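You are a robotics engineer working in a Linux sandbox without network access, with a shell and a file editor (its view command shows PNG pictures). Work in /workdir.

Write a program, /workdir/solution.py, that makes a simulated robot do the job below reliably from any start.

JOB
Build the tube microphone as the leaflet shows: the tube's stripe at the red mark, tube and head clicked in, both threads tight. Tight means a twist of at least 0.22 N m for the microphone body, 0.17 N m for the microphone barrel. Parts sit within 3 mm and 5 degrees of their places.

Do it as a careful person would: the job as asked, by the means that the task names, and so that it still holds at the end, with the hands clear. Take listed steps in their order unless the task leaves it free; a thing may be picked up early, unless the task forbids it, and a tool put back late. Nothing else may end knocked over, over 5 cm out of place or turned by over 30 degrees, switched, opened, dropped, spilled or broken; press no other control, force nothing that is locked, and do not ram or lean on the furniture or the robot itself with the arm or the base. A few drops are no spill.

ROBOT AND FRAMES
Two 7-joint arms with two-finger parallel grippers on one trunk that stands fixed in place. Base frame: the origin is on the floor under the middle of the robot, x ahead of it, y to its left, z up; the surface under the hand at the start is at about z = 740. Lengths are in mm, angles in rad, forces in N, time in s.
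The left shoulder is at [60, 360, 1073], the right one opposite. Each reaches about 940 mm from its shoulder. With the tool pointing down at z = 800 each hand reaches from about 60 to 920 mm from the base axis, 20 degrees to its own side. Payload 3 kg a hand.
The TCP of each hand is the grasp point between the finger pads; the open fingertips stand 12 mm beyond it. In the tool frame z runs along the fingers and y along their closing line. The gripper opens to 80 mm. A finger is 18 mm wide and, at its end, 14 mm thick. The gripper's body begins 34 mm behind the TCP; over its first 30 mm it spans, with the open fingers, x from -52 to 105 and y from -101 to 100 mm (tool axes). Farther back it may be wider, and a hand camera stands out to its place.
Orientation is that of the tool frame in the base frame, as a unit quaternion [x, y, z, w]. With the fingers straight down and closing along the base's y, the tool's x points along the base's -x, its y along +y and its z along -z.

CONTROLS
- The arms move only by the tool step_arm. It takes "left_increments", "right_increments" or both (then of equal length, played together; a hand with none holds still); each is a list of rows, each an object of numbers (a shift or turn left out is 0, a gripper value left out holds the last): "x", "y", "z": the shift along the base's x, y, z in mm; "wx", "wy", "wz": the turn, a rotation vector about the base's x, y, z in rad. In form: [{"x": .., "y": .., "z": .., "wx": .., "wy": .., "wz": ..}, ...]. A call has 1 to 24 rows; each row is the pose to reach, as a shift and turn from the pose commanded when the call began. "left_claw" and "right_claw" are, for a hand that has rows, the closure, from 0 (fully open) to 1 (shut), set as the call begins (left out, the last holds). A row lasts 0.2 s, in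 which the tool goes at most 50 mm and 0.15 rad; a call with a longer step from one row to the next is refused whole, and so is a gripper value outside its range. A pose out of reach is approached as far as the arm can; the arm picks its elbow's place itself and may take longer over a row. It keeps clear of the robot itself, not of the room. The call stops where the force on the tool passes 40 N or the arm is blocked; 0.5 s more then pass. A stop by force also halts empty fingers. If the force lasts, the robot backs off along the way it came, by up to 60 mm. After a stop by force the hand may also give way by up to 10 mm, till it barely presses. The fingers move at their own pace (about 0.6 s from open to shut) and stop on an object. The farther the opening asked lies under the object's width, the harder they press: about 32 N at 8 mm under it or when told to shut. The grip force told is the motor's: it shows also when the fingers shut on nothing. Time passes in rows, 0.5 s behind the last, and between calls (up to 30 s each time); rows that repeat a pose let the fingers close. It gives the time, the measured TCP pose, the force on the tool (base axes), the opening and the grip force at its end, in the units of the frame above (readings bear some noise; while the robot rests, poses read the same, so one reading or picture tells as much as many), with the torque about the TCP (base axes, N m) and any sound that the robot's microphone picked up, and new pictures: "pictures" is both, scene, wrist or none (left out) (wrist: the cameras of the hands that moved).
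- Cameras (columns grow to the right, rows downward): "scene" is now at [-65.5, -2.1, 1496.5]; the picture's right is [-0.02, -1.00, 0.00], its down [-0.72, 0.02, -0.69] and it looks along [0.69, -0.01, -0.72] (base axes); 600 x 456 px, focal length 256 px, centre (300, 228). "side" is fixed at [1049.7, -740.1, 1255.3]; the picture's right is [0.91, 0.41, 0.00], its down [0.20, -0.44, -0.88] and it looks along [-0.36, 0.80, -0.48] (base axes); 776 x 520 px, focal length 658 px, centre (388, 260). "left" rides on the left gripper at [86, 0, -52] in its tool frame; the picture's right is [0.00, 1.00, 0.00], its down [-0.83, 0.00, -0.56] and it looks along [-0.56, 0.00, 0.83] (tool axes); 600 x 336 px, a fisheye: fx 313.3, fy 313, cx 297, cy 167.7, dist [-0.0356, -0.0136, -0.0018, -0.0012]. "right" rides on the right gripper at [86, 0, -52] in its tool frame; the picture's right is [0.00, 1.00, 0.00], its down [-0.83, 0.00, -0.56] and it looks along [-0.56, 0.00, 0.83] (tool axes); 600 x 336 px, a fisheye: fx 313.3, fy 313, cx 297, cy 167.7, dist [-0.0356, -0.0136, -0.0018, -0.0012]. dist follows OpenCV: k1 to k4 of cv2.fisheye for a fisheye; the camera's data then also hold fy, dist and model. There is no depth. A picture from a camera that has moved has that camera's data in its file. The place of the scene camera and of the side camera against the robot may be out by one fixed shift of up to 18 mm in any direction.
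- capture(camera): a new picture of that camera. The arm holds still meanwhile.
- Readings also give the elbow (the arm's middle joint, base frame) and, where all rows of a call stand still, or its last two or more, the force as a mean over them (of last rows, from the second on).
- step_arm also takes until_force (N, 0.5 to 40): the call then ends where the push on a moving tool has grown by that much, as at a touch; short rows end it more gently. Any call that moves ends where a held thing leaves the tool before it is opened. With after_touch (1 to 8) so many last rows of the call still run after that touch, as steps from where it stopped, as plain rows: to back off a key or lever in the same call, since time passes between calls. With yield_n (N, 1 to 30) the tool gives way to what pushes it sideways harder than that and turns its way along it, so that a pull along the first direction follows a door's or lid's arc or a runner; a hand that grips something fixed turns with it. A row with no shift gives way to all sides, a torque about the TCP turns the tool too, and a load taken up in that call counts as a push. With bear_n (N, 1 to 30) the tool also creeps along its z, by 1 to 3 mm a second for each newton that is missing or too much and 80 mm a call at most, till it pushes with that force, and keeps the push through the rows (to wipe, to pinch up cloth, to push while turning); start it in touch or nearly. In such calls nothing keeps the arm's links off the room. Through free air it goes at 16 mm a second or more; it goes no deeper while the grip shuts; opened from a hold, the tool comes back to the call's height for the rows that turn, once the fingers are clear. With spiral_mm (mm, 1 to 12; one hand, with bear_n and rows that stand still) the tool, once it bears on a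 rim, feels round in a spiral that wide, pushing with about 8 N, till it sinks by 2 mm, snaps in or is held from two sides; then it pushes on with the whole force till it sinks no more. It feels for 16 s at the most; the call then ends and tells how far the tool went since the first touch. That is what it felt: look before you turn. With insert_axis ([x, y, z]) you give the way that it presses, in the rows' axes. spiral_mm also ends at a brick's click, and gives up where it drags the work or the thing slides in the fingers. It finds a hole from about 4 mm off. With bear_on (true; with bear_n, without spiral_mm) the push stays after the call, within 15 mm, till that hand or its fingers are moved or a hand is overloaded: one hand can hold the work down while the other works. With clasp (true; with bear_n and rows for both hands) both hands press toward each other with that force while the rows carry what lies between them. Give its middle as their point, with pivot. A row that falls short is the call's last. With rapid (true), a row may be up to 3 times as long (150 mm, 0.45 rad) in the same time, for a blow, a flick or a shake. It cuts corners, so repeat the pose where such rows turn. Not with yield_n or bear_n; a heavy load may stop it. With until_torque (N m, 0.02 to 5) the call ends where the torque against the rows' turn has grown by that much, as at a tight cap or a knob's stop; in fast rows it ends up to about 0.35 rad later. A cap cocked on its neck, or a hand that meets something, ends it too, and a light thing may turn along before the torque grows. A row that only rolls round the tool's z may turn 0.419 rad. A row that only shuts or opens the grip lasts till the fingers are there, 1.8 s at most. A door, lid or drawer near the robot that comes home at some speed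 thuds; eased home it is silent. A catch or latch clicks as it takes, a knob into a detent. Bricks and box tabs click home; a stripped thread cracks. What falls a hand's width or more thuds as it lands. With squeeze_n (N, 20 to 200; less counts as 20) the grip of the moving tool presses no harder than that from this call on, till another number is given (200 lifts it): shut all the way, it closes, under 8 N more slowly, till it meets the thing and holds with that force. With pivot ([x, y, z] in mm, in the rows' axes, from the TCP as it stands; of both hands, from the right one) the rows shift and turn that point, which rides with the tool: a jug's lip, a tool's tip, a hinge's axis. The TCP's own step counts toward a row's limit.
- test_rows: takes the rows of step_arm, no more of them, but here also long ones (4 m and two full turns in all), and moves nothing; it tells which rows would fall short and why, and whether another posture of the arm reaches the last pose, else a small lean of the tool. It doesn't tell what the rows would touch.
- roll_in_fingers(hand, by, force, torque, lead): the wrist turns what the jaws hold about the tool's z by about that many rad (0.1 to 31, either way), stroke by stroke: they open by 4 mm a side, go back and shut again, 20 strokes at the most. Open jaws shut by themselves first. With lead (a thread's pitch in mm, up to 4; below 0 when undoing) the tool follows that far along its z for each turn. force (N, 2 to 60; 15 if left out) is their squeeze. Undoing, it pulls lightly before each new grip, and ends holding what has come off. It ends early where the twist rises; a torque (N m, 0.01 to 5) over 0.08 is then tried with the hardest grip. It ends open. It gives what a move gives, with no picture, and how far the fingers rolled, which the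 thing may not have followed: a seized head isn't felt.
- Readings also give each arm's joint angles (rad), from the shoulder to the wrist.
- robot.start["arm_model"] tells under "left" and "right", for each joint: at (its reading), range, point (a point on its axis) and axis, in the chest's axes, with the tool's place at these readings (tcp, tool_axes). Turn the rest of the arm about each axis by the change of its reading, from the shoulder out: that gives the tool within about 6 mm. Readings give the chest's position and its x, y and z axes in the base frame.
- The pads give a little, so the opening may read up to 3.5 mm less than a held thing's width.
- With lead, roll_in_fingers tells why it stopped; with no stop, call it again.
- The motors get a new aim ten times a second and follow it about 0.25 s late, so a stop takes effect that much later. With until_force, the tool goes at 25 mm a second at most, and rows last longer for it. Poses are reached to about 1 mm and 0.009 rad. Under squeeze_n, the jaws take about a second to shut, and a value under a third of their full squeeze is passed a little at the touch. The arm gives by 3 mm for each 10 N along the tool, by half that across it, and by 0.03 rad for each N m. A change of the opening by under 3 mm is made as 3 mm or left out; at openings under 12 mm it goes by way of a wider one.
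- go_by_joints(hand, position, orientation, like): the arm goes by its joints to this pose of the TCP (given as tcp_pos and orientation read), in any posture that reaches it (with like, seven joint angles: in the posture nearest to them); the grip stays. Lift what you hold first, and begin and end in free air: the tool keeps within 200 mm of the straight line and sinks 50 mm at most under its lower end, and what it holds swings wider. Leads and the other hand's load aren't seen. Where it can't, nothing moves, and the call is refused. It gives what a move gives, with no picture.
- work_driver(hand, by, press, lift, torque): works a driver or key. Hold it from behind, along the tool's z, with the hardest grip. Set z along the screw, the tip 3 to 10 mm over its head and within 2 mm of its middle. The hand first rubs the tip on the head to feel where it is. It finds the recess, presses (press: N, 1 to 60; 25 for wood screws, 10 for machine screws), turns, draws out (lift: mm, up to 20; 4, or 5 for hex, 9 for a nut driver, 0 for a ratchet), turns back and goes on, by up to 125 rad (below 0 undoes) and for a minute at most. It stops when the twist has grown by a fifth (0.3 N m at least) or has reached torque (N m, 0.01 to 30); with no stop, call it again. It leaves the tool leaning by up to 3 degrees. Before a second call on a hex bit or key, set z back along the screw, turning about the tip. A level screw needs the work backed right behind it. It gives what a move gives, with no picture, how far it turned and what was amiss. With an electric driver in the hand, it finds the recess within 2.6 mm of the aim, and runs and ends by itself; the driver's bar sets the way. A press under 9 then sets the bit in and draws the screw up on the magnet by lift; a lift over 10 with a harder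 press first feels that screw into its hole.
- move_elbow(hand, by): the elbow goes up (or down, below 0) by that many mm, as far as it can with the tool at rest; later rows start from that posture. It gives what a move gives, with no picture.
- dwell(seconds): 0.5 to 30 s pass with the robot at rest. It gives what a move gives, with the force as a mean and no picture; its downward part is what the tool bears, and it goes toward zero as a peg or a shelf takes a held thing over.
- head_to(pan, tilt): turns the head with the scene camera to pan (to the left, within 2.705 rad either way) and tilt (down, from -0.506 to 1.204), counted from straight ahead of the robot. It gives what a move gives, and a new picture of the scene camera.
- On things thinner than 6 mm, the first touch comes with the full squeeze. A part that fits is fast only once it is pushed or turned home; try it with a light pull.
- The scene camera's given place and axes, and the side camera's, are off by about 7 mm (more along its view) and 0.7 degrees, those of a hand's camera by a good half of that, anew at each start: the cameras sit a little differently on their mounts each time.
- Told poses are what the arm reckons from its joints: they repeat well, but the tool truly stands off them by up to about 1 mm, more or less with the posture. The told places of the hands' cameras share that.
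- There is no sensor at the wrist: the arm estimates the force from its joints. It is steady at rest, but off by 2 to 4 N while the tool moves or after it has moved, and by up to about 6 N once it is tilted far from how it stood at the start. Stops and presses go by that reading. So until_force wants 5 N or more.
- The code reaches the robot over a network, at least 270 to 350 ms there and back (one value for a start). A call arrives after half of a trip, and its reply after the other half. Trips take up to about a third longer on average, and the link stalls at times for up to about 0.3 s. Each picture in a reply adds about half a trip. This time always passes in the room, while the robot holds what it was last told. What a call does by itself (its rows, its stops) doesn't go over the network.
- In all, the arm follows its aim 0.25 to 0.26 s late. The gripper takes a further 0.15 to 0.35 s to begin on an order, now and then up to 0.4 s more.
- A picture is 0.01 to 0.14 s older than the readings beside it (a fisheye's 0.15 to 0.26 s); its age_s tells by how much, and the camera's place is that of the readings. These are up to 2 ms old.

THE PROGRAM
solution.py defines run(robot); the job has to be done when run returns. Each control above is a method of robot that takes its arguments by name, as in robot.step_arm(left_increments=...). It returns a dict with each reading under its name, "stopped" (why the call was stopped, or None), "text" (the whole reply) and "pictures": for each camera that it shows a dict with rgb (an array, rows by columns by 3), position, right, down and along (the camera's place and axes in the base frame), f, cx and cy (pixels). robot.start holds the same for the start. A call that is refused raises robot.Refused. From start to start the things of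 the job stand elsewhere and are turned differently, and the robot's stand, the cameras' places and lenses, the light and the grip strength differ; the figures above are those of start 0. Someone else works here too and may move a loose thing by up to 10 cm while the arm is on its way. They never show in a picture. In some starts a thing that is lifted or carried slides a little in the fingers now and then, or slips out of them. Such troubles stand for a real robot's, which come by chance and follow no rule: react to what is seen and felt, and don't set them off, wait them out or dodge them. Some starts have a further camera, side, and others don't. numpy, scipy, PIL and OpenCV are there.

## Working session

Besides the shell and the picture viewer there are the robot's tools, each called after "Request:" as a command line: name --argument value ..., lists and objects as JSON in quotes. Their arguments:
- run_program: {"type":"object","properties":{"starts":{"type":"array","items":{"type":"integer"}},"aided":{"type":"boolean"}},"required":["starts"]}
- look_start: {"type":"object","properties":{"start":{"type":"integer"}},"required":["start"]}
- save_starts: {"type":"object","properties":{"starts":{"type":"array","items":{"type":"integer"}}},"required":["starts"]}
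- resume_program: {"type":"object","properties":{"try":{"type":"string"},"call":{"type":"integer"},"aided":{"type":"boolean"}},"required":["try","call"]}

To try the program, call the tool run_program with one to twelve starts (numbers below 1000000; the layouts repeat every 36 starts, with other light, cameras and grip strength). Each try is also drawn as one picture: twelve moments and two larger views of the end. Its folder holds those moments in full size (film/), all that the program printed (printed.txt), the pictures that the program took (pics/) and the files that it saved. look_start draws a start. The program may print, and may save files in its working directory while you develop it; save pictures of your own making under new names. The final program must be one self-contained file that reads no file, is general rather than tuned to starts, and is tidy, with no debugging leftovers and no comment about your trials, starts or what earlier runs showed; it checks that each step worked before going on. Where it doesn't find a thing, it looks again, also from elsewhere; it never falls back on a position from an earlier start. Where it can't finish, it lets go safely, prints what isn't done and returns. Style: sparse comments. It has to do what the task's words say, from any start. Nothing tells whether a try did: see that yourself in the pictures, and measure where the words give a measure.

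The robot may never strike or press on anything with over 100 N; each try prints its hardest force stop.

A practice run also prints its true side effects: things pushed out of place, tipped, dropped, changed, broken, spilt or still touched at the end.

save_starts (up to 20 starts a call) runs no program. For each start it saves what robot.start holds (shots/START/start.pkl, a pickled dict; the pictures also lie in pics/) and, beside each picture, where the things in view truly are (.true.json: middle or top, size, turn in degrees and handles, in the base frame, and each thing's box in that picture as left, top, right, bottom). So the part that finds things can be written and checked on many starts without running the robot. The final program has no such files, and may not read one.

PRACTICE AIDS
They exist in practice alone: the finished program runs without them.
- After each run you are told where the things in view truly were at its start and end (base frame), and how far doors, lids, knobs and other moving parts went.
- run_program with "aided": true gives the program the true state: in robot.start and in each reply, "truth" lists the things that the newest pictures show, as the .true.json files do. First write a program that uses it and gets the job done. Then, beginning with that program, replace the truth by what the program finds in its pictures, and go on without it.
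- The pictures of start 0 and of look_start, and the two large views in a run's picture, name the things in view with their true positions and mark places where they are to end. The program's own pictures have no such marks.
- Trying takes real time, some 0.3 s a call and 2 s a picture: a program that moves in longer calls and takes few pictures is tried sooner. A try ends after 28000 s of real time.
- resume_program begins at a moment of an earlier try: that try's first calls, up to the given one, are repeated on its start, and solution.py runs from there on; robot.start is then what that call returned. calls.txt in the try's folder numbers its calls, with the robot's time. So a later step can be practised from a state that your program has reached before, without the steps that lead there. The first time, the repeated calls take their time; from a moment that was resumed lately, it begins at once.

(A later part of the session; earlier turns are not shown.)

```bash
cd /workdir/dev; cat i_hands.py
```

```text
# ---------------------------------------------------------------- taking and passing parts

# Height of the grasp point on a part, and the width there: from its top end, and from its side.
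END_GRIP = {"washer": (14.5, 43), "body": (20, 52), "tube": (38, 27), "ring": (14, 39), "barrel": (76, 52),
            "head": (1, 50), "shield": (212, 10)}
SIDE_GRIP = {"tube": (8, 33), "barrel": (26, 52), "head": (-32, 23), "shield": (104, 12.6)}
SPARE_GRIPS = {"tube": ((8, 33), (28, 27), (40, 27)), "barrel": ((20, 52), (50, 52), (72, 52)),
               "body": ((8, 52), (20, 52), (42, 40))}
THREADS = ("body", "barrel")
PLAY = 16
HELD = (2, 2, 2, 1e-4, 0.05, 1e-4)  # a part's freedom in the fingers, as the other hand's camera sees it
# How parts may shift in the fingers: they slide down, and the head's ball also rolls.
SLIDES = {name: [shift(z=z) for z in (6, 11, 16, 21)] for name in ("body", "barrel", "shield")}
SLIDES["head"] = [shift(x, 0, z) @ spin(Y, swing) for x in range(-14, 15, 7) for z in range(-14, 15, 7) for swing in (-0.16, 0, 0.16)]
END_FOR_END = shift(z=88) @ spin(X, np.pi)  # lays the barrel's mouth on its shoulder
ROLLS = np.array([spin(Z, yaw) for yaw in YAWS])
Grasp = namedtuple("Grasp", "pose width cost")
Choice = namedtuple("Choice", "hand grasp opening posture")


def end_grasps(name, leans=(0,)):
    height, width = END_GRIP[name]
    return [Grasp(grasp(height + min(8 * abs(lean), 3) * (height < 15), yaw, lean), width, 1.5 * abs(lean))
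            for yaw in (YAWS[6::12] if name == "shield" else YAWS) for lean in {*leans, *np.negative(leans)}]


def side_grasps(name, leans=(0, -0.15, 0.15, 0.3, 0.5)):
    height, width = SIDE_GRIP[name]
    yaws, backs = (YAWS[::12], (6, 9)) if name == "shield" else (YAWS, (0, 5))
    return [Grasp(grasp(height, yaw, -np.pi / 2 - lean) @ shift(z=-back), width, abs(lean) + back / 10)
            for yaw in yaws for lean in leans for back in backs]


def any_grasps(name, T):
    """Grasps that will do to bring a part to a better place, or to turn it over."""
    leans, tilt = np.arange(-9, 10) / 8, between(T[:3, 2], Z)
    over = lambda height, yaws, rolls, width: [
        Grasp(inv(T) @ shift(*put(T, height * Z)) @ grasp(0, yaw, lean) @ spin(X, roll), width, abs(lean))
        for yaw in yaws for lean in leans[1::2] for roll in rolls]
    if name == "head":
        return over(0, YAWS, (-0.25, 0, 0.25), 50)
    if name not in SPARE_GRIPS:
        height, width = END_GRIP[name]
        far_reaching = [Grasp(grasp(height + 3.5, yaw) @ shift(-6) @ spin(Y, lean), width, 3)
                        for yaw in YAWS for lean in (0.7, 0.8, 0.9)]
        return end_grasps(name, leans[1::2]) + far_reaching
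    grasps = [Grasp(grasp(height, yaw, flip * tilt + lean) @ shift(z=-3), width, abs(lean))
              for height, width in SPARE_GRIPS[name] for yaw in YAWS for lean in leans
              for flip in ((1,) if abs(T[2, 2]) > 0.9 else (-1, 1))]
    if name == "tube":
        grasps += over(22, bearing(T[:, 2]) + np.array([-0.5, 0.5]) * np.pi, (0,), 71)
    return grasps


def from_above(tool, steep):
    return tool[2, 2] < -steep and abs(tool[2, 1]) < 0.55


def laid_down(name, G, width):
    """The most usual way in which a part held at G can be put on the table, and its rank. None if there is none."""
    balls = hand_balls(min(width + PLAY, 80))
    for rank, rest in enumerate(RESTS[name]):
        rests = rest @ (ROLLS if name in ROUND else ROLLS[::12])
        tools = rests @ G
        free = (tools[:, 2, :3] @ balls[:, :3].T + tools[:, 2, 3:] - balls[:, 3]).min(1) > 0
        if free.any():
            return rests[free][tools[free, 2, 2].argmin()], rank
    return None, None


def held_in(view, name, grip):
    return fit(SHAPES[name], view.holder @ grip, [view], HELD, view.holder)


def seek_held(view, name, holder, grip, freedom):
    """Fits a held part. Where the fit is poor, the part is sought as far as it may have slid."""
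    T, share = fit(SHAPES[name], holder @ grip, [view], freedom, holder)
    if share > 0.55 or name not in SLIDES:
        return T, share
    freedom = (3, freedom[1], 3, 1e-4, 0.08, 1e-4) if name == "head" else freedom
    far = max((fit(SHAPES[name], holder @ slide @ grip, [view], freedom, holder) for slide in SLIDES[name]), key=second)
    return far if far[1] > share + 0.16 else (T, share)


def swing_in(views, name, grip):
    """The angle by which a part has plainly swung between the fingers, or 0."""
    share = lambda swing: np.mean([held_in(view, name, spin(Y, swing) @ grip)[1] for view in views])
    kept = share(0)
    if kept > 0.6:
        return 0
    return max([(0, kept + 0.12), *((swing, share(swing)) for swing in np.arange(-5, 6) / 5)], key=second)[0]


class Hands(Scout):
    makeshift = False  # whether the held part has to be set down and taken anew

    def choose(self, name, grasps, hands=HANDS, play=PLAY, steep=0.6):
        """The hand that can best take a part, with its best grasp, or None."""
        T, options = self.things[name], []
        for width in {g.width for g in grasps}:
            closed, opening = hand_balls(width + 4), min(width + play, 80)
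            fit_for = [g for g in grasps if g.width == width and from_above(T @ g.pose, steep)
                       and (SHAPES[name].distance(put(g.pose, closed[:, :3])) > closed[:, 3]).all()]
            for hand in hands if fit_for else ():
                paths = [[*backed(T @ g.pose, 80, 40, 15, 0), moved(T @ g.pose, 25 * Z)] for g in fit_for]
                scores, postures = self.plan(hand, paths, opening, skip=(OTHER[hand], name))
                options += [(score - g.cost - 2 * abs((T @ g.pose)[2, 1]), Choice(hand, g, opening, q))
                            for score, g, q in zip(scores, fit_for, postures) if score > -np.inf]
        return max(options, key=lambda option: option[0])[1] if options else None

    def best_grasp(self, name, users):
        """A grasp that gets the part by its top end into one of these hands, at once or by passing it."""
        givers = [OTHER[hand] for hand in users]
        if self.things[name][2, 2] < 0.9:
            return name in SIDE_GRIP and self.choose(name, side_grasps(name), givers)
        return (self.choose(name, end_grasps(name), users)
                or name not in THREADS and self.choose(name, end_grasps(name, (0.15, 0.3, 0.45)), users)
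                or name == "shield" and self.choose(name, side_grasps(name, (-0.3, -0.4, -0.5)), givers, steep=0))

    def spare_grasp(self, name, below=np.inf):
        """A grasp from which the part can be set down elsewhere, on a rest ranked below this."""
        T, ranked, steep = self.things[name], {}, 0.35 + 0.25 * self.caution
        if name == "shield" and T[2, 2] > 0.9:
            return self.choose(name, end_grasps(name, (0, 0.3)))
        for g in any_grasps(name, T) if name in ROUND else side_grasps(name):
            rest, rank = laid_down(name, g.pose, g.width) if from_above(T @ g.pose, steep) else (None, None)
            if rest is not None and rank < below:
                ranked.setdefault(rank, []).append(g._replace(cost=g.cost + 1 + (rest @ g.pose)[2, 2]))
        choices = (self.choose(name, ranked[rank], play=play, steep=steep) for rank in sorted(ranked) for play in (PLAY, 8))
        return next(filter(None, choices), None)

    def sight(self, hand, name):
        """Looks at a thing close up. Tells whether it is there."""
        view, T = self.look(hand), self.things[name]
        if name == "foot":
            self.sight_work(view)
            return True
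        if T[2, 2] > 0.9 and (name == "shield" or T[2, 3] > TABLE + 10):
            return self.note(name, *fit(SHAPES[name], T, [view], STANDING, others=self.known(name, "rack")), 0.3)
        return self.spot(name, view)

    def close_in(self, hand, name, G, width, T):
        """Feels its way to the grasp G on a part at T, and shuts the fingers. Draws back if that fails."""
        opening = self.opening(hand)
        self.glide(hand, T @ G @ shift(z=-25))
        self.step(hand, T @ G, 25, until_force=12)
        if gap(self.at[hand], T @ G) < 4:
            self.jaws(hand, max(width - (5.5 if name == "ring" else 12), 0))
        if not width - min(8, width / 2) < self.opening(hand) < width + 5.5 or self.slack(hand):
            self.makeshift = True
            self.jaws(hand, opening)
            self.glide(hand, T @ G @ shift(z=-80))
            raise Trouble(f"the fingers didn't get hold of the {name}")
        self.held[hand], self.widths[hand] = (name, inv(G)), self.opening(hand)

    def pick(self, name, choice):
        """Grips a part, unless a close look shows that the grasp won't do."""
        hand, G, planned = choice.hand, choice.grasp.pose, self.things[name]
        self.park(OTHER[hand])
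        self.jaws(hand, choice.opening)
        self.travel(hand, choice.posture)
        for distance in (80, 40):
            if not self.sight(hand, name):
                raise Trouble(f"the {name} isn't where it was")
            T = rolled_like(self.things[name], planned) if name in ROUND else self.things[name]
            path = backed(T @ G, distance, 40, 15, 0)
            if (gap(T, planned) > 15 or between(T[:3, 2], planned[:3, 2]) > 0.3
                    or self.plan(hand, [path], choice.opening, from_here=True, skip=(name,))[0][0] == -np.inf):
                return False
            self.glide(hand, path[0])
            self.glide(hand, path[1])
            planned = T
        self.close_in(hand, name, G, choice.grasp.width, T)
        del self.things[name]
        return True

    def check_load(self, hand):
        """A picture of the held part, which also tells how far that has slid in the fingers."""
        view, (name, grip) = self.look(hand), self.held[hand]
        T, share = seek_held(view, name, view.tool, grip, (3, 0.2, 3, 1e-4, 1e-4, 1e-4))
        grip = inv(view.tool) @ T
        if name == "tube" and grip[2, 2] < -0.98:  # from above, its glass can look nearer than the grasp allows
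            grip[2, 3] = max(grip[2, 3], END_GRIP[name][0] - 2)
        if share > 0.35 and name != "ring":  # the ring is squeezed out of its shape
            self.held[hand] = name, grip
        return view

    def open_up(self, hand):
        name, grip = self.held.pop(hand)
        self.things[name] = self.at[hand] @ grip
        self.jaws(hand, min(self.widths[hand] + PLAY, 80))

    def let_go(self, hand, back=60):
        if hand in self.held:
            self.open_up(hand)
        self.glide(hand, self.at[hand] @ shift(z=-back))

    def lower(self, hand):
        """Lowers the held part till it touches, and lets it go, however it lies in the fingers."""
        self.step(hand, moved(self.at[hand], (TABLE - self.at[hand][2, 3]) * Z), 25, until_force=8)
        self.let_go(hand)

    def free_spots(self):
        """Places on the mat, the roomiest and nearest to the middle first."""
        spots = lattice(range(440, 821, 30), range(-330, 331, 30), (TABLE + 20,), 0)[:, :3]
        room = np.minimum(self.room(spots), self.room(spots + 80 * Z))
        merit = np.minimum(room, 130) - 0.15 * np.linalg.norm(spots[:, :2] - (600, 0), axis=1)
        return [shift(*spots[k, :2], TABLE) for k in np.argsort(-merit) if room[k] > 55]

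    def handy(self, name, T, users, rank):
        """Whether a part set down at T could be taken for these hands, or at least be turned onto a better rest."""
        self.things[name] = T
        choice = self.best_grasp(name, users) or rank and self.spare_grasp(name, rank)
        del self.things[name]
        return bool(choice)

    def put_down(self, hand, users=None):
        """Sets the held part down, where it can be taken well for these hands."""
        self.check_load(hand)
        name, grip = self.held[hand]
        rest, rank = laid_down(name, inv(grip) @ shift(z=-2), self.widths[hand])
        for spot in self.free_spots()[:40] if rest is not None else ():
            places = spot @ ROLLS @ rest
            paths = [[moved(T, 65 * Z), *backed(T, 0, 60)] for T in places @ inv(grip)]
            scores, postures = self.plan(hand, paths, self.widths[hand] + PLAY, (name, grip), floor=TABLE - 2, skip=(OTHER[hand],))
            for k in np.argsort(-scores)[:min(4, (scores > -np.inf).sum())]:
                tipped = [spot @ ROLLS[k] @ RESTS[name][1]] if name == "head" else []  # it may sink onto its stem
                if not users or all(self.handy(name, T, users, rank) for T in (places[k], *tipped)):
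                    self.park(OTHER[hand])
                    self.travel(hand, postures[k])
                    for force in (6, 18):  # a part that hangs askew touches early, and is pressed flat
                        if gap(self.at[hand], paths[k][1]) > 6:
                            self.step(hand, moved(paths[k][1], -3 * Z), 18, until_force=force)
                    self.let_go(hand)
                    self.things[name] = places[k]
                    return
        if users:
            return self.put_down(hand)
        self.park(OTHER[hand])
        self.go(hand, [[spot @ grasp(2 * EXTENT[name] + 20, yaw)] for spot in self.free_spots()[:6] for yaw in YAWS[::4]])
        self.lower(hand)

    def meet(self, holder, own, theirs, opening):
        """Slants the held part between the hands, and brings the other one before the grasp `theirs`."""
        other = OTHER[holder]
        name, grip = self.held[holder]
        grip = rolled_like(grip, inv(own))
        self.held[holder] = name, grip
        side = self.arms[holder if own[2, 2] < -0.7 else other].side
        sites = np.array([shift(x, y, z) @ spin(Z, yaw + side * np.pi / 2) @ spin(Y, np.pi / 4) @ shift(z=-END_GRIP[name][0])
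                          for x in range(450, 751, 60) for y in range(-200, 201, 100) for z in (860, 900, 950, 1000)
                          for yaw in (-0.5, 0, 0.5)])
        sweep = circle(110, END_GRIP[name][0] + 55, 20)[0]
        sites = sites[[self.room(put(T, sweep)).min() > 40 for T in sites]]
        holding, first = self.plan(holder, [backed(T @ inv(grip), 0, 50, 100) for T in sites], 60, (name, grip), skip=(other,))
        coming, _ = self.plan(other, [backed(T @ theirs, 80, 40, 0) for T in sites], opening, skip=(holder,))
        merit = holding + coming - sites[:, 2, 3] / 150
        for k in np.argsort(-merit)[:min(12, (merit > -np.inf).sum())]:
            if self.plan(other, [backed(sites[k] @ theirs, 80, 40, 0)], opening, partner=first[k], skip=(name,))[0][0] > -np.inf:
                self.park(other)
                self.travel(holder, first[k])
                self.jaws(other, opening)
                self.check_load(holder)
                self.go(other, [backed(self.at[holder] @ self.held[holder][1] @ theirs, 80, 40, 0)], skip=(name,))
                return
        raise Trouble(f"there is no room for both hands at the {name}")

    def watch(self, holder):
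        """The other hand's picture of the held part."""
        view = self.look(OTHER[holder])
        view.holder = self.at[holder]
        view.blockers.append((view.holder, hand_solid(self.opening(holder))))
        return view

    def face(self, holder):
        """Brings the other hand before the free end of the held part. Gives its grasp and width there."""
        name, grip = self.held[holder]
        end = grasp(END_GRIP[name][0], np.pi if name in ROUND else np.pi / 2), END_GRIP[name][1]
        side = side_grasps(name)[0][:2]
        own, theirs = (end, side) if grip[2, 2] < -0.7 else (side, end)
        self.meet(holder, own[0], theirs[0], theirs[1] + PLAY)
        return theirs

    def hand_over(self, giver):
        """Passes a part that is held from its side to the other hand's grip on its top end, or the other way."""
        taker, name = OTHER[giver], self.held[giver][0]
        G, width = self.face(giver)
        for _ in range(2):
            view, grip = self.watch(giver), self.held[giver][1]
            T, share = seek_held(view, name, view.holder, grip, HELD)
            if name == "barrel" and held_in(view, name, grip @ END_FOR_END)[1] > share + 0.12:
                self.held[giver], self.makeshift = (name, grip @ END_FOR_END), True
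                raise Trouble("the barrel is the wrong way round")
            self.glide(taker, T @ G @ shift(z=-50))
        self.close_in(taker, name, G, width, T)
        del self.held[giver]
        self.jaws(giver, 80)
        self.glide(giver, self.at[giver] @ shift(z=-80))

    def pushes(self, name, way, height=TABLE + 18):
        """Paths on which the shut fingers come down just behind a part, and push it this way."""
        T, balls = self.things[name], hand_balls(0)
        for x, y, yaw, lean, roll in self.random.uniform(-1, 1, (200, 5)) * (8, 8, np.pi, 0.4, 0.3):
            tool = shift(*put(T, BULK[name][:, :3]).mean(0)[:2] + (x, y), height) @ grasp(0, yaw, lean) @ spin(X, roll)
            while (SHAPES[name].distance(put(inv(T) @ tool, balls[:, :3])) - balls[:, 3]).min() < 5:
                tool = moved(tool, -4 * way)
            yield [*backed(tool, 80, 0), moved(tool, 30 * way), *backed(moved(tool, 60 * way), 0, 80)]

    def push(self, name, offers):
        """Pushes a part along the best of these paths, each given with its gain. Tells whether one would do."""
        paths, gains = [path for path, _ in offers], np.array([gain - 3 * path[0][2, 2] for path, gain in offers])
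        rates = {hand: (self.plan(hand, paths, 0, skip=(OTHER[hand], name))[0] + gains).max() for hand in HANDS if paths}
        hand, rate = max(rates.items(), key=second, default=(None, -np.inf))
        if rate == -np.inf:
            return False
        self.park(OTHER[hand])
        self.jaws(hand, 0)
        _, begin, _, end, _ = paths[self.go(hand, paths, -gains, skip=(name,))]
        self.glide(hand, begin @ shift(z=-30))
        if not self.step(hand, begin, 25, until_force=8):
            self.step(hand, end, 20, until_force=10)
        self.things[name] = moved(self.things[name], 0.7 * (self.at[hand] - begin)[:3, 3] * (1, 1, 0))
        self.let_go(hand, 80)
        self.jaws(hand, 80)
        self.spot(name, self.look(hand))
        return True

    def push_clear(self, name):
        """Pushes a part that no grasp fits to where one does, or else towards more room."""
        T, offers = self.things[name], []
        for way in ROLLS[:, :3, 0] if name in ROUND else ():
            rooms = [self.room(put(T, BULK[name][:, :3]) + length * way, name).min() for length in range(0, 61, 10)]
            if min(rooms) > min(rooms[0] - 1, 8):
                self.things[name] = moved(T, 45 * way)
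                handy = bool(self.spare_grasp(name))
                self.things[name] = T
                if handy or min(rooms[-1], 60) > rooms[0] + 5:
                    offers += [(path, 3 * handy + min(rooms[-1], 90) / 30) for path in self.pushes(name, way)]
        if not self.push(name, offers):
            raise Trouble(f"no hand can take the {name}")

    def tip_over(self, name):
        """No grasp lays a washer or ring flat that stands on its edge; a push at its top does. Tells whether it was given."""
        T, offers = self.things[name], []
        if name in ("washer", "ring") and abs(T[2, 2]) < 0.3:
            for way in np.outer((1, -1), unit(T[:3, 2] * (1, 1, 0))):
                gain = min(self.room(T[:3, 3] + 35 * way, name), 60) / 30 - way[0]
                offers += [(path, gain) for path in self.pushes(name, way, T[2, 3] + 21)]
        return self.push(name, offers)

    def take(self, name, users):
        """Gets a part by its top end into one of these hands, and tells which."""
        for _ in range(14):
            hand = next(iter(self.held), None)
            if hand and self.makeshift:
                self.empty(users)
            elif hand and self.held[hand][1][2, 2] > -0.7:
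                self.hand_over(hand)
            elif hand:
                return hand
            elif name not in self.things:
                raise Trouble(f"the {name} isn't to be seen")
            elif not self.tip_over(name):
                best = not self.perched(name, self.things[name]) and self.best_grasp(name, users)
                choice, self.makeshift = best or self.spare_grasp(name), not best
                if not choice and self.caution > 0:
                    self.caution -= 0.5
                elif not choice:
                    self.push_clear(name)
                elif self.pick(name, choice):
                    self.glide(choice.hand, moved(self.at[choice.hand], 25 * Z), 60)
        raise Trouble(f"no hand can take the {name}")

    def empty(self, users=None):
        """Sets down what is held."""
        for hand, (name, grip) in list(self.held.items()):
            if laid_down(name, inv(grip) @ shift(z=-2), self.widths[hand])[0] is None and name in SIDE_GRIP:
                self.hand_over(hand)
            self.put_down(next(iter(self.held)), users)
```

```bash
cd /workdir/dev; cat k_build.py
```

```text
# ---------------------------------------------------------------- building

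# How far above its seat a part may stand once it has entered, before it is pushed or screwed home.
ENTERED = {"washer": 4, "body": 8.5, "tube": 6.5, "ring": 9, "barrel": 9, "head": 8, "shield": 4}
CLICKS = ("tube", "head")
# Where the fingertips can press on a part: its top, and their opening.
TOPS = {"washer": (14, 20), "tube": (58, 0), "ring": (12, 31), "head": (24.6, 0), "shield": (220, 0)}
RING_DROP = 30  # pinched, the ring is oval and would jam on the glass; let go this high, it slides down by itself
THREADED = {"ring": RING_DROP + 4, "washer": 20, "shield": 6}  # this low, they can no longer fall off
PROBES = np.array([(1.5, 0), (-1.5, 0), (0, 2), (0, -2), (3, 0), (-3, 0), (1.5, 2), (-1.5, -2), (1.5, -2), (-1.5, 2)])
TWIST = {"body": 0.35, "barrel": 0.27}
DEGREES = np.radians(np.arange(360))
AROUND = np.c_[np.cos(DEGREES), np.sin(DEGREES), 0 * DEGREES]


def peak(profile):
    """Angle and height of the highest narrow peak in a profile round a circle."""
    best = sum(np.roll(profile, k) for k in range(-3, 4)).argmax()
    near = np.arange(-12, 13)
    values = np.roll(profile, -best)[near]
    weights = np.maximum(values - values.max() / 2, 1e-9)
    return np.radians(best + weights @ near / weights.sum()), values.max()


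def wall(view, T, radius, low, high):
    """Pixels round a cylinder's wall, by degree and height, and how squarely each degree faces the camera."""
    points = put(T, radius * AROUND[:, None] + np.linspace(low, high, 11)[:, None] * Z)
    return view.project(points), (unit(view.eye - points[:, 5]) * (AROUND @ T[:3, :3].T)).sum(1)


def ring_at(view, T):
    view.cast = light_at(view, T[:3, 3])
    pixels, facing = wall(view, T, 19.5, 2, 10)
    return sample(likeness(view, "red"), pixels[facing > facing.max() - 0.3]).mean() > 0.38


def base_profile(view, T):
    """Paleness round the tube's base, masked where it is turned away, and the degree that faces the camera."""
    pixels, facing = wall(view, T, 16.4, 3, 13)
    pale = np.percentile(sample(view.logs, pixels)[..., 1:].mean(-1), 25, axis=1)
    return np.ma.array(pale - np.median(pale[facing > 0.4]), mask=facing <= 0.4), facing.argmax()


def stripe_in(profiles, fronts):
    """The stripe is a narrow pale band that turns with the tube, while glints stay put. Its two edges place it."""
    profiles = np.ma.array(profiles)
    smooth = np.mean([np.roll(profiles.data, k, 1) for k in range(-2, 3)], axis=0)
    bands = np.ma.array(smooth - (np.roll(smooth, 12, 1) + np.roll(smooth, -12, 1)) / 2, mask=profiles.mask)
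    glints = np.ma.median(np.ma.array([np.roll(band, -front) for band, front in zip(bands, fronts)]), 0)
    turning = (bands - np.ma.array([np.roll(glints, front) for front in fronts])).mean(0).filled(0)
    near, pale = abs(wrap(DEGREES - DEGREES[turning.argmax()])) < 0.15, np.ma.exp(profiles)
    rise = (np.roll(pale, -1, 1) - np.roll(pale, 1, 1)).filled(0).sum(0)
    return peak((np.roll(rise, 6) - np.roll(rise, -6)) * near)[0], turning.max()


class Builder(Planner):
    def set_on(self, hand):
        """Lines the held part up over its seat, and lowers it till it has entered."""
        name, grip = self.held[hand]
        entry = SEATS[name][2]
        yaws = {"tube": (0,), "shield": (0, np.pi)}.get(name, YAWS)
        goal = lambda yaw, lift: moved(self.seat(name) @ spin(Z, yaw) @ inv(self.held[hand][1]), lift * Z)
        self.park(OTHER[hand])
        paths = [[goal(yaw, lift) for lift in (entry + 30, entry, 0)] for yaw in yaws]
        scores, postures = self.plan(hand, paths, self.widths[hand] + PLAY, skip=(name,))
        if scores.max() == -np.inf:
            raise Trouble(f"the {hand} arm can't set the {name} on")
        best = np.argmax(scores - (name in THREADS) * 0.1 * abs(postures[:, 6] - self.arms[hand].middle))
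        yaw = yaws[best]
        self.travel(hand, postures[best])
        for lift in (entry + 12, entry + 5, entry + 5):
            view = self.check_load(hand)
            self.sight_work(view, [(view.tool @ self.held[hand][1], SHAPES[name])])
            self.glide(hand, goal(yaw, lift), 40)
        self.step(hand, goal(yaw, RING_DROP if name == "ring" else -2), 15, until_force=7)
        highest = THREADED.get(name, ENTERED[name])
        if name != "ring":
            self.feel_in(hand, goal(yaw, -2), highest)
        if self.height(hand) > highest or name == "barrel" and not self.snapped:
            self.makeshift |= name == "washer"  # held by its edge, it may have swung
            self.glide(hand, goal(yaw, entry + 20), 30)
            raise Trouble(f"the {name} doesn't go on")

    def feel_in(self, hand, goal, highest):
        """Goes on with a part that has touched early: straight down if it only grazed, else round its rim."""
        for _ in range(2):
            if self.height(hand) > highest:
                self.step(hand, goal, 8, until_force=10)
        if self.held[hand][0] == "shield":  # too limber to be slid about, it is lifted and set down a little aside
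            for aside in PROBES @ self.seat("shield")[:3, :2].T:
                if self.height(hand) > highest:
                    self.glide(hand, moved(goal, aside + (SEATS["shield"][2] + 6) * Z), 30)
                    self.step(hand, moved(goal, aside), 15, until_force=7)
        elif self.height(hand) > highest:
            self.step(hand, self.at[hand], rest=2, bear_n=10, spiral_mm=3, insert_axis=[0, 0, -1])

    def height(self, hand):
        """How far the held part is above its seat."""
        name, grip = self.held[hand]
        return (self.told(hand) @ grip)[2, 3] - self.seat(name)[2, 3]

    def click_in(self, hand, name):
        for force, speed in ((24, 4), (31, 4), (37, 4), (40, 15)):
            if not self.snapped:
                self.step(hand, moved(self.at[hand], -(ENTERED[name] + 0.3 * force) * Z), speed, until_force=force)
        if not self.snapped:
            self.glide(hand, moved(self.at[hand], 35 * Z), 30)
            raise Trouble(f"the {name} doesn't click in")

    def tamp(self, name):
        """Presses a part that has entered home with the fingertips. Tells which hand did it."""
        top, opening = TOPS[name]
        goal = lambda yaw, lift: self.seat(name) @ grasp(top + 12 + lift, yaw)
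        paths = [[goal(yaw, lift) for lift in (ENTERED[name] + 50, 3)] for yaw in YAWS]
        hand = max(self.empty_hands(), key=lambda hand: self.plan(hand, paths, opening, skip=(OTHER[hand], name))[0].max())
        self.park(OTHER[hand])
        self.jaws(hand, opening)
        yaw = YAWS[self.go(hand, paths, skip=(name,))]
        self.sight_work(self.look(hand))
        self.glide(hand, goal(yaw, SEATS[name][2] + 6))
        self.step(hand, goal(yaw, -5), 15, until_force=10)
        if name in CLICKS:
            self.click_in(hand, name)
        self.glide(hand, goal(yaw, 50))
        self.jaws(hand, 80)
        return hand

    def twist(self, hand):
        """Turns the tool on a little, and gives the torque about it."""
        self.step(hand, self.at[hand] @ spin(Z, 0.028), rest=1)
        return self.reading[f"{hand}_moment"][2]

    def tighten(self, hand, squeeze):
        """Tells whether a twist well over the one asked for was reached. Single readings are too noisy for that."""
        arm = self.arms[hand]
        back = min(arm.side * (self.joints(hand)[6] - arm.middle) + 1.2, 0)
        self.glide(hand, rolled_like(shift(*self.at[hand][:3, 3]) @ DOWN, self.at[hand]) @ spin(Z, back))
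        idle, twists = np.mean([self.twist(hand) for _ in range(5)]), [0] * 6
        self.jaws(hand, 0, squeeze)
        tight = False
        while not tight and len(twists) < 30:
            twists.append(self.twist(hand) - idle)
            tight = min(twists[-2:]) > 0.5 or np.mean(twists[-3:]) > 0.43 or np.mean(twists[-6:]) > 0.36
        self.jaws(hand, self.widths[hand] + PLAY)
        return tight

    def screw_on(self, hand):
        name, grip = self.held.pop(hand)
        self.things[name] = rolled_like(self.seat(name), self.at[hand] @ grip)
        for turns, squeeze in ((2.5, 25), (2.5, 25), (1, 32), (1, 200), (1, 25)):  # a harder grip shakes the reading
            stopped = self.call("roll_in_fingers", hand=hand, by=2 * np.pi * turns, force=15, torque=TWIST[name], lead=1.5)["stopped"]
            self.at[hand] = self.told(hand)
            if (stopped or turns == 1) and self.tighten(hand, squeeze):
                return
        self.let_go(hand)
        raise Trouble(f"the {name} doesn't get tight")

    def roll_range(self, hand):
        """The least and the greatest angle that the wrist has room to roll to."""
        arm, q = self.arms[hand], self.joints(hand)
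        Q = line(np.r_[q[:6], arm.low[6] + 0.15], np.r_[q[:6], arm.high[6] - 0.15], 0.1)
        blocked = Q[self.clearance(hand, Q, self.opening(hand), self.held[hand]) < 0, 6]
        return max(blocked[blocked < q[6]] + 0.1, default=Q[0, 6]), min(blocked[blocked > q[6]] - 0.1, default=Q[-1, 6])

    def inspect(self, hand):
        """Turns the held part before the other hand's camera, to learn its tilt and where the tube's stripe is."""
        if gap(*self.at.values()) > 200:
            self.face(hand)
        else:
            self.check_load(hand)
        (name, grip), now = self.held[hand], self.joints(hand)[6]
        near, far = sorted(self.roll_range(hand), key=lambda end: abs(end - now))
        views = []
        for roll in np.linspace(near, far, 9) if name == "tube" else [np.clip(far, now - np.pi / 2, now + np.pi / 2)]:
            self.swing(hand, np.r_[self.joints(hand)[:6], roll])
            views.append(self.watch(hand))
        swing = swing_in(views[::2], name, grip)
        poses = [held_in(view, name, spin(Y, swing) @ grip)[0] for view in views]
        tilts = [rotvec((inv(view.holder) @ T @ inv(grip))[:3, :3])[1] for view, T in zip(views, poses)]
        grip = spin(Y, np.average(tilts, weights=[(view.holder[:3, 1] @ view.tool[:3, 2]) ** 2 for view in views])) @ grip
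        self.held[hand] = name, grip
        if swing:
            self.makeshift = True
            raise Trouble(f"the {name} has swung in the fingers")
        if name == "tube":
            angle, strength = stripe_in(*zip(*map(base_profile, views, poses)))
            if strength < 0.42:
                raise Trouble("the tube's stripe isn't to be seen")
            self.held[hand] = name, grip @ spin(Z, angle)

    def find_mark(self, view):
        """Sets the built body's x through its red mark."""
        T, others = self.things["body"], self.known("body")
        T, _ = fit(SHAPES["body"], T, [view], (2, 2, 1, 1e-4, 1e-4, 1e-4), others=others)
        points = put(T, AROUND[:, None] * np.linspace(13, 18, 6)[:, None] + MARK_TOP * Z)
        redness = (sample(view.logs, view.project(points)) @ (1, -1, 0)).mean(1)
        angle, strength = peak(redness - np.median(redness))
        if strength < 0.2:
            raise Trouble("the body's red mark isn't to be seen")
        self.things["body"], _ = fit(SHAPES["body"], T @ spin(Z, angle), [view], (1, 1, 0.5, 1e-4, 1e-4, 0.03),
                                     others=others)

    def stands_at(self, name, view):
        """How far above its seat the picture shows a part that isn't held; infinite if it hasn't entered."""
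        self.sight_work(view)
        seat = rolled_like(self.seat(name), self.things.get(name, UPRIGHT)) if name in ROUND else self.seat(name)
        T, share = max((fit(SHAPES[name], moved(seat, lift * Z), [view], (1, 1, 1.5, 0.01, 0.01, 1e-4), others=self.known(name))
                        for lift in range(0, int(ENTERED[name]) + 1, 4)), key=second)
        height = T[2, 3] - seat[2, 3]
        there = height > -4 and (name != "ring" or ring_at(view, T))
        return height if there and self.note(name, T, share, 0.52 if name in THREADS else 0.38) else np.inf

    def fit_new(self, name):
        """Brings a part from the table to its seat. Tells which hand did it."""
        users = self.users(name) or self.users(name, 0, np.max)
        if not users:
            raise FootMoved("the foot is out of reach")
        hand = self.take(name, users)
        if name in SIDE_GRIP and name in ROUND:
            self.inspect(hand)
        self.set_on(hand)
        if name in THREADS:
            self.screw_on(hand)
        elif name in CLICKS:
            self.click_in(hand, name)
        elif name != "ring":
            self.step(hand, moved(self.at[hand], -(self.height(hand) + 8) * Z), 8, until_force=10)
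        cocked = name == "washer" and self.height(hand) > ENTERED[name]
        self.let_go(hand)
        return self.tamp(name) if cocked else hand

    def fit_again(self, name):
        """Drives home a part that has entered its seat. Tells which hand did it."""
        if name not in THREADS:
            return self.tamp(name)
        choice = self.best_grasp(name, HANDS)
        if not choice or not self.pick(name, choice):
            raise Trouble(f"no hand can take hold of the {name} again")
        self.screw_on(choice.hand)
        self.let_go(choice.hand)
        return choice.hand

    def add(self, name):
        """Takes one step of the leaflet, from wherever the part is by now."""
        if name == "barrel" and not self.snapped:  # the tube was heard to come out
            self.empty()
            self.tamp("tube")
        entered = name in self.things and gap(self.things[name], self.seat(name)) < ENTERED[name]
        view = self.look(self.fit_again(name) if entered else self.fit_new(name))
        if self.stands_at(name, view) > (ENTERED[name] if entered else 4.5):  # driven home twice, touch outweighs sight
            raise Trouble(f"the {name} doesn't sit in its place")
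        if name == "body":
            self.find_mark(view)
        if name == "barrel":
            self.snapped = False  # from here on the sounds are the head's
        if name == "shield" and not self.snapped:
            self.tamp("head")
        self.built.append(name)

    def find_work(self, *others):
        last = self.things["foot"]
        on_foot = {part: inv(last) @ self.things[part] for part in self.built}
        self.find(["foot", *others])
        foot = self.things.setdefault("foot", last)
        self.things.update({part: foot @ T for part, T in on_foot.items()})

    def on_seat(self, name):
        view = self.peer(put(self.seat(name), END_GRIP[name][0] * Z), 70)
        return self.stands_at(name, view) < np.inf

    def pluck_ring(self):
        """Feels for a ring that is cocked on the tube's top, and lifts it off. Tells whether it was there."""
        hand, (height, width) = self.users("ring", 0, np.max)[0], END_GRIP["ring"]
        places = lambda: moved(self.seat("ring"), (RING_DROP - 4) * Z) @ ROLLS
        self.things.pop("ring", None)
        self.park(OTHER[hand])
        self.jaws(hand, 60)
        best = self.go(hand, [backed(T @ grasp(height), 70, 0) for T in places()])
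        self.sight_work(self.look(hand))
        try:
            self.close_in(hand, "ring", grasp(height), width, places()[best])
        except Trouble:
            return False
        self.makeshift = True
        self.glide(hand, moved(self.at[hand], 45 * Z), 20)
        return True

    def regroup(self, name, doubt_foot):
        """Finds out where things are after a step that failed."""
        last = [*self.at.values(), *([self.things[name]] if name in self.things else [])]
        by_seat = name in SEATS and min(np.hypot(*(T - self.seat(name))[:2, 3]) for T in last) < 40
        for hand in self.empty_hands():
            path = backed(self.at[hand], 0, 50)
            if self.at[hand][2, 3] < TABLE + 150 and self.plan(hand, [path[1:]], self.opening(hand), from_here=True)[0][0] > -np.inf:
                self.glide(hand, path[1])
            if self.held:
                self.park(hand)
        if name == "foot":
            return self.find_work(*LOOSE)
        if doubt_foot:
            self.find_work()
            if name == "washer":
                self.place_foot()
        if self.held or by_seat and (self.on_seat(name) or name == "ring" and self.pluck_ring()):
            return
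        views = self.find(["rack", "shield"] if name == "shield" else [part for part in LOOSE if part not in self.built])
        if name in ("washer", "body"):
            self.confirm("tube", views)
        if not self.confirm(name, views) and not by_seat and not self.on_seat(name) and name == "ring":
            self.pluck_ring()

    def persist(self, name, action, attempts):
        """Repeats a step till it has worked. Tells whether it has."""
        trouble = None
        for attempt in range(attempts):
            self.caution, self.whim = 1.0, 0.3 if trouble else 0.0
            self.makeshift |= attempt % 3 == 2
            try:
                if trouble:
                    self.regroup(name, isinstance(trouble, FootMoved) or attempt == 3)
                action()
                return True
            except SETBACKS as caught:
                trouble = caught
                print(f"Trouble with the {name}: {trouble}.")
        return False

    def build(self):
        self.survey()
        self.persist("foot", self.place_foot, 4)
        for name in SEATS:
            if not self.persist(name, lambda: self.add(name), 8):
                raise Trouble(f"the {name} couldn't be put in place")

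    def unload(self):
        for hand in list(self.held):
            self.lower(hand)

    def withdraw(self):
        for hand in HANDS:
            self.park(hand)


def run(robot):
    job = Builder(robot)
    for action in (job.build, job.empty, job.unload, job.withdraw):
        try:
            action()
        except SETBACKS as trouble:
            print(f"Stopped: {trouble}.")
    missing = [name for name in SEATS if name not in job.built]
    print(f"Not fitted: {', '.join(missing)}." if missing else "The microphone is built.")
```

```bash
cd /workdir/dev; cat h_scout.py; cat mock.py; cat all.sh; ls ../runs | tail -30
```

```text
# ---------------------------------------------------------------- keeping track of the things

STATIONS = (((430, 340), (430, 40), (730, 40), (730, 340)), ((580, 480), (380, 190), (590, 190), (800, 190)))
YAWS = np.linspace(0, 2 * np.pi, 24, endpoint=False)
LOOSE = ("ring", "barrel", "body", "tube", "head", "washer")
RACKED = shift(-62, 0, 2)
STANDING = (4, 4, 0.1, 0.003, 0.003, 0.02)
ON_PLATE = Box((-78, 78), (-48, 48), (0, PLATE + 15))
RULED_OUT = Group(Cone(0, 50, 60))


def grasp(height, yaw=0.0, lean=0.0):
    """A tool pose in a part's frame. It leans about the closing line; -pi/2 puts the camera by the lower end."""
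    return spin(Z, yaw) @ shift(z=height) @ DOWN @ spin(Y, lean)


def backed(T, *distances):
    return [T @ shift(z=-distance) for distance in distances]


def aim(eye, target, right):
    """The tool pose that puts the hand's camera at the eye, looking at the target."""
    z = unit(np.subtract(target, eye))
    x = unit(right - z * (right @ z))
    return pose(eye, np.c_[x, np.cross(z, x), z]) @ inv(CAMERA)


def level(T):
    """The pose set flat on the table."""
    return shift(*T[:2, 3], TABLE) @ spin(Z, bearing(T[:, 0]))


def rolled_like(T, model):
    """The pose turned about its own z to lie nearest to the model."""
    twist = T[:3, :3].T @ model[:3, :3]
    return T @ spin(Z, np.arctan2(twist[1, 0] - twist[0, 1], twist[0, 0] + twist[1, 1]))


class Scout(Rig):
    def known(self, *but):
        return [(T, SHAPES[name]) for name, T in self.things.items() if name not in but]

    def room(self, points, *but):
        """Distance of the points from the nearest thing."""
        return np.min([shape.distance(put(inv(T), points)) for T, shape in self.known(*but)], axis=0)

    def note(self, name, T, quality, doubt):
        if quality > doubt:
            self.things[name] = T
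        return quality > doubt

    def perched(self, name, T):
        """Whether a part at this pose rests or leans on the foot."""
        if name not in ROUND or "foot" not in self.things:
            return False
        return ON_PLATE.distance(put(inv(self.things["foot"]) @ T, BULK[name][:, :3])).min() < 0

    def search(self, name, views, last):
        return Search(name, views, self.known(name), self.perched(name, last))

    def on_plate(self, name, views):
        search, foot = Search(name, views, self.known(), perched=True), self.things["foot"]
        if name != "washer":
            return search.best(foot[:2, 3] - 110, foot[:2, 3] + 110)
        places = [foot @ shift(x, y, PLATE) for x in range(-72, 73, 24) for y in range(-48, 49, 24)]  # black on black
        fits = [fit(SHAPES[name], T, views, (10, 10, 0.1, 1e-4, 1e-4, 1e-4), others=search.others) for T in places]
        return search.settle(max(fits, key=second)[0])

    def locate(self, name, views, on_foot, ruled_out=()):
        """The best pose for a thing on the table, or else on the foot."""
        T, quality = Search(name, views, [*self.known(), *ruled_out]).best()
        other = self.on_plate(name, views) if on_foot and name in ROUND and quality < 0.45 else (T, 0)
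        return other if other[1] > max(quality + 0.08, 0.38) else (T, quality)

    def empty_hands(self):
        return [hand for hand in HANDS if hand not in self.held]

    def overview(self, stations):
        """Pictures of the whole table from both hands, taken high above it."""
        views = []
        for hand in self.empty_hands():
            self.park(OTHER[hand])
            for x, y in stations:
                eye = np.array([x, y * self.arms[hand].side, 1160.0])
                near = x < 600
                self.go(hand, [[aim(eye, (x + 90 if near else x - 10, 0.94 * eye[1], TABLE), Y if near else -Y)]])
                views.append(self.look(hand))
            if self.casts[hand] is None:
                own = views[-len(stations):]
                self.casts[hand], self.mounts[hand] = mat_colour(own), find_mount(own)
                for view in own:
                    view.cast = self.casts[hand]
        return views

    def find(self, names):
        """Finds these things anew, from more places if need be. Gives the pictures."""
        views, last = [], {name: self.things[name] for name in names if name in self.things and name != "shield"}
        for stations, doubt in zip(STATIONS, (0.3, 0.2)):
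            views += self.overview(stations)
            self.things = {name: T for name, T in self.things.items() if name not in names}
            for name in last:
                self.note(name, *self.search(name, views, last[name]).settle(last[name]), 0.4)
            for name in names:
                if name == "shield" and "rack" in self.things:
                    racked = [fit(SHAPES[name], T, views, STANDING) for T in self.things["rack"] @ ENDS @ RACKED]
                    self.note(name, *max(racked, key=second), doubt + 0.05)
                if name not in self.things:
                    self.note(name, *self.locate(name, views, "foot" not in names), doubt + 0.1 * (name == "shield"))
            if all(name in self.things for name in names):
                break
        return views

    def confirm(self, name, views):
        """Looks closely at a part that was found from afar, and if it isn't there, at the next likeliest places."""
        first, ruled_out = self.things.get(name), []
        while name in self.things:
            T = self.things[name]
            with suppress(Trouble):
                if name not in ROUND or self.spot(name, self.peer(put(T, MIDDLE.get(name, 0) * Z), distance=110)):
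                    return True
            del self.things[name]
            ruled_out.append((level(T), RULED_OUT))
            if len(ruled_out) < 4:
                self.note(name, *self.locate(name, views, True, ruled_out), 0.18)
        if first is not None:
            self.things[name] = first
        return False

    def survey(self):
        for hand in HANDS:
            self.jaws(hand, 80)
            self.glide(hand, moved(self.at[hand], max(1110 - self.at[hand][2, 3], 0) * Z))
        views = self.find(("leaflet", "rack", "shield", "foot", *LOOSE))
        for name in ("leaflet", "rack", "foot"):
            if name not in self.things:
                raise Trouble(f"the {name} isn't to be seen")
        upright = [(T, SHAPES[name]) for name, T in self.things.items()
                   if name in ("foot", "rack", "ring", "body", "washer") and T[2, 2] > 0.99]
        for hand in HANDS:
            self.mounts[hand] = find_mount([view for view in views if view.hand == hand], upright)
        self.fence_off(Search("foot", views, self.known()))
        self.confirm("tube", views)  # from afar its glass hardly shows, nor so which way it lies

    def fence_off(self, search):
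        """Keeps the arms out of what lies beyond the sides of the mat."""
        for side in (-1, 1):
            ys = side * np.arange(380, 800, 10)
            ground = np.stack(np.meshgrid(np.arange(450, 900, 15), ys, [TABLE], indexing="ij"), -1)[:, :, 0]
            beyond = ys[np.median(search.presence("mat", ground), axis=0) < 0.2]
            if len(beyond):
                self.fences.append(Box((200, 1300), sorted((beyond[0] + 10 * side, 1500 * side)), (0, 1010)))

    def peer(self, point, distance=90):
        """A close picture of a point, from the hand that gets there best."""
        slants = [(yaw, lean) for yaw in YAWS[::2] for lean in (0, -0.3, 0.3, -0.6)]
        paths = [backed(shift(*point) @ grasp(0, *slant), distance) for slant in slants]
        costs = np.abs(slants)[:, 1]
        hand = max(self.empty_hands(), key=lambda hand: (self.plan(hand, paths, 80, skip=(OTHER[hand],))[0] - costs).max())
        self.park(OTHER[hand])
        self.go(hand, paths, costs)
        return self.look(hand)

    def sight_work(self, view, others=(), pivot=STUD, doubt=0.35):
        """Moves the foot, and what is built on it, to where the picture shows them."""
        foot, others = self.things["foot"], [*others, *self.known(*self.built)]
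        work = Group(*[Placed(inv(foot) @ self.things[name], solid) for name in self.built for solid in SHAPES[name].solids])
        frame = level(foot) @ pivot
        settle = lambda yaw, *freedom: fit(work, frame @ spin(Z, yaw) @ inv(pivot), [view], freedom, frame, others)
        T, share = settle(0, 3, 3, 0.3, 1e-4, 1e-4, 0.02)
        if share < 0.55:
            other = max((settle(yaw, 5, 5, 0.3, 1e-4, 1e-4, 0.12) for yaw in np.arange(-2, 3) / 4), key=second)
            T, share = other if other[1] > max(share + 0.1, 0.55) else (T, share)
        if share < doubt:
            raise FootMoved("the foot isn't where it was")
        for name in self.built:
            self.things[name] = T @ inv(foot) @ self.things[name]

    def spot(self, name, view):
        """Looks for a part on the table near its last place. Tells whether it is there."""
        last = self.things[name]
        view.cast = light_at(view, last[:3, 3])
        search = self.search(name, [view], last)
        T, quality = search.settle(last)
        for radius, doubt in ((40, 0.45), (130, 0.3)):
            if quality < doubt:
                other = search.best(last[:2, 3] - radius, last[:2, 3] + radius)
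                T, quality = other if other[1] > quality + 0.1 else (T, quality)
        if name == "barrel":  # its two ends look much alike
            other = search.settle(search.swung(T, 2)[-1])
            T, quality = other if other[1] > quality + 0.08 else (T, quality)
        return self.note(name, T, quality, 0.25)
"""mock.py starts... : runs the whole flow kinematically with perfect sight"""
exec(open('/workdir/dev/off.py').read().split("if __name__")[0]); exec(open('/workdir/dev/top.py').read())
import traceback
class Mock(Builder):
    def call(self,control,**k):
        self.ncalls+=1; g=self.reading; stopped=None
        hand=k.get('hand') or ('left' if 'left_increments' in k else 'right'); arm=self.arms[hand]; q=self.joints(hand)
        if control=='go_by_joints': q=np.array(k['like'])
        elif control=='step_arm':
            T=arm.tool(q)
            for r in k[hand+'_increments']:
                G=pose(T[:3,3]+[r['x'],r['y'],r['z']],turn([r['wx'],r['wy'],r['wz']])@T[:3,:3])
                Q,ok=arm.solve(G,q,20)
                if not ok[0] or arm.ease(Q)[0]<-0.01 : self.notes.append(f'short {sys._getframe(2).f_code.co_name}/{sys._getframe(3).f_code.co_name}'); break
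                q=Q[0]
            if hand+'_claw' in k:
                want=80*(1-k[hand+'_claw']); fr=sys._getframe(3)
                g[hand+'_grip_width']=fr.f_locals['width']-1.5 if fr.f_code.co_name=='close_in' else want; g[hand+'_finger_force']=30*(fr.f_code.co_name=='close_in')
            if 'until_force' in k and k['until_force']>20: self.snapped=True
        elif control=='roll_in_fingers': stopped='twist'
        T=arm.tool(q); g[hand+'_joint angles']=q; g[hand+'_tcp_pos']=T[:3,3]; g[hand+'_orientation']=Rotation.from_matrix(T[:3,:3]).as_quat()
        return dict(stopped=stopped,text='')
    def look(self,hand):
        class V: tool=self.at[hand]
        return V
    def sight(self,hand,name):
        T=self.things[name]
        if name=='foot': self.things[name]=shift(*T[:2,3],TABLE)@spin(Z,bearing(T[:,0]))
        return True
    def check_load(self,hand): return self.look(hand)
    def sight_work(self,*a,**k):
        if k.get('doubt') and NOISE:
            stud=k['pivot'][0,3]<0; P=shift(*k['pivot'][:2,3])
            self.things['foot']=self.things['foot']@P@shift(*RNG.normal(0,(2.5,1.5)))@spin(Z,RNG.normal(0,.1 if stud else .015))@inv(P)
    def watch(self,h):
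        class V: holder=self.at[h]
        return V
    def survey(self):
        for hand in HANDS:
            self.call('go_by_joints',hand=hand,like=self.joints(hand)); self.at[hand]=self.told(hand)
            self.glide(hand, moved(self.at[hand], max(1110 - self.at[hand][2, 3], 0) * Z))
        self.overview(STATIONS[0]); self.confirm('tube',[])
    def overview(self,st):
        self.casts=dict.fromkeys(HANDS,0); return super().overview(st)
    def spot(self,*a): return True
    def find(self,names): pass
    def tighten(self,hand,w): return True
    def inspect(self,hand):
        if gap(*self.at.values())>200: self.face(hand)
        name,grip=self.held[hand]; now=self.joints(hand)[6]
        near,far=sorted(self.roll_range(hand),key=lambda e:abs(e-now))
        if abs(far-near)<5: self.notes.append(f'roll {name} {abs(far-near):.1f}')
        for roll in np.linspace(near,far,9) if name=='tube' else [np.clip(far,now-np.pi/2,now+np.pi/2)]: self.swing(hand,np.r_[self.joints(hand)[:6],roll])
        if name=='tube': self.held[hand]=name,grip@spin(Z,RNG.uniform(0,6.3))
    def find_mark(self,v): pass
    def push_clear(self,n): T=self.things[n]; super().push_clear(n); self.notes.append(f'nudge {n} {(self.things[n]-T)[:2,3].round()}')
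    def hand_over(self,h): self.notes+=['pass shield']*(self.held[h][0]=='shield'); super().hand_over(h)
    def stands_at(self,name,view):
        if sys._getframe(1).f_code.co_name=='on_seat': return np.inf
        self.things[name]=self.seat(name); return 0
    def put_down(self,hand,users=None):
        n=self.held[hand][0]; self.notes.append('fetch '+n); super().put_down(hand,users)
    def drag_foot(self,drag,n): r=super().drag_foot(drag,n); self.notes.append('Bt- Bt+ Bs- Bs+ St- St+ Ss-'.split()[[d is drag for d in DRAGS].index(True)]+f'{n}'+'?'*(not r)); return r
    def foot_course(self):
        t=time.time(); d=self.detours(self.things['foot']); r=super().foot_course(); self.notes.append(f'd{d:.1f}({time.time()-t:.0f}s)'); return r
    def persist(self,name,action,n):
        if os.environ.get('FOOT') and name!='foot': return True
        k={'body':2,'shield':0,'barrel':1}.get(name)
        if os.environ.get('DROP') and k is not None:
            was=self.things.pop(name)[:2,3]
            while True:
                T=shift(*(was+RNG.normal(0,70,2)),TABLE)@spin(Z,RNG.uniform(0,6.3))@RESTS[name][k]
                if self.room(put(T,BULK[name][:,:3])).min()>10: break
            self.things[name]=T; self.notes.append(f'[{name} {T[:2,3].round()} {np.degrees(bearing(T[:,2])):.0f}]')
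        self.caution=1
        try: action(); self.notes+=['daring '+name]*(self.caution<1 and name!='foot')
        except Trouble as e:
            self.notes.append(f'!!{name}: {e}'); cv2.imwrite(f'/tmp/top{self.s:02d}{name}.png',top(self,(),0.4,f'{self.s} {name}'))
            pickle.dump({k:v for k,v in self.__dict__.items() if k not in('robot','arms')},open(f'/tmp/fail{self.s}{name}.pkl','wb'))
            self.held={}
            if name!='foot': self.things[name]=self.seat(name); self.built.append(name)
        return True
def mock(s):
    w=world(s); j=Mock(w.robot); j.things=w.things; j.ncalls=0; j.notes=[]; j.s=s
    for n,p in MISSING.get(s,{}).items(): j.things[n]=p
    if NOISE:
        for n in j.things: j.things[n]=moved(j.things[n],(*RNG.normal(0,1.5,2),0))
    if os.environ.get('MOVE'):
        for n in RNG.choice(['foot',*[n for n in LOOSE if n in j.things]],int(os.environ['MOVE']),replace=False):
            for _ in range(500):
                a=RNG.uniform(0,6.3); d=RNG.uniform(50,100); T=moved(j.things[n],(d*np.cos(a),d*np.sin(a),0)); P=put(T,BULK[n][:,:3])
                if j.room(P,n).min()>15 and P[:,0].max()<960 and P[:,0].min()>380: j.things[n]=T; j.notes.append(f'[{n} {T[:2,3].round()}]'); break
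    return j
def held_in(view,name,grip): return view.holder@grip,1
def seek_held(view,name,holder,grip,f): return holder@grip,1
NOISE=int(os.environ.get('SEED',0))>0
MISSING={}
RNG=np.random.default_rng([int(os.environ.get('SEED',0)),int(sys.argv[1]) if len(sys.argv)>1 else 0])
if __name__=='__main__':
  for s in map(int,sys.argv[1:]):
    t0=time.time(); j=mock(s); j.notes+=['no '+n for n in SEATS if n not in j.things]
    try: j.build(); j.withdraw()
    except Exception: j.notes.append(traceback.format_exc(-3))
    print(f'{s:2d}',round(time.time()-t0),j.ncalls,' | '.join(j.notes),flush=True)
#!/bin/bash
# all.sh script [starts...]
f=$1; shift; L=("$@"); [ ${#L[@]} = 0 ] && L=($(seq 0 35))
printf '%s\n' "${L[@]}" | OMP_NUM_THREADS=1 OPENBLAS_NUM_THREADS=1 xargs -P2 -n2 python3 $f | sort -n -s
071_start391
071_start393
071_start397
071_start399
072_start285
072_start298
072_start309
072_start360
072_start364
072_start377
072_start391
072_start399
073_start362
073_start366
073_start367
073_start368
074_start298
075_start298
076_start403
076_start404
076_start405
076_start406
076_start407
076_start408
076_start409
076_start410
076_start411
076_start412
076_start413
076_start414
```

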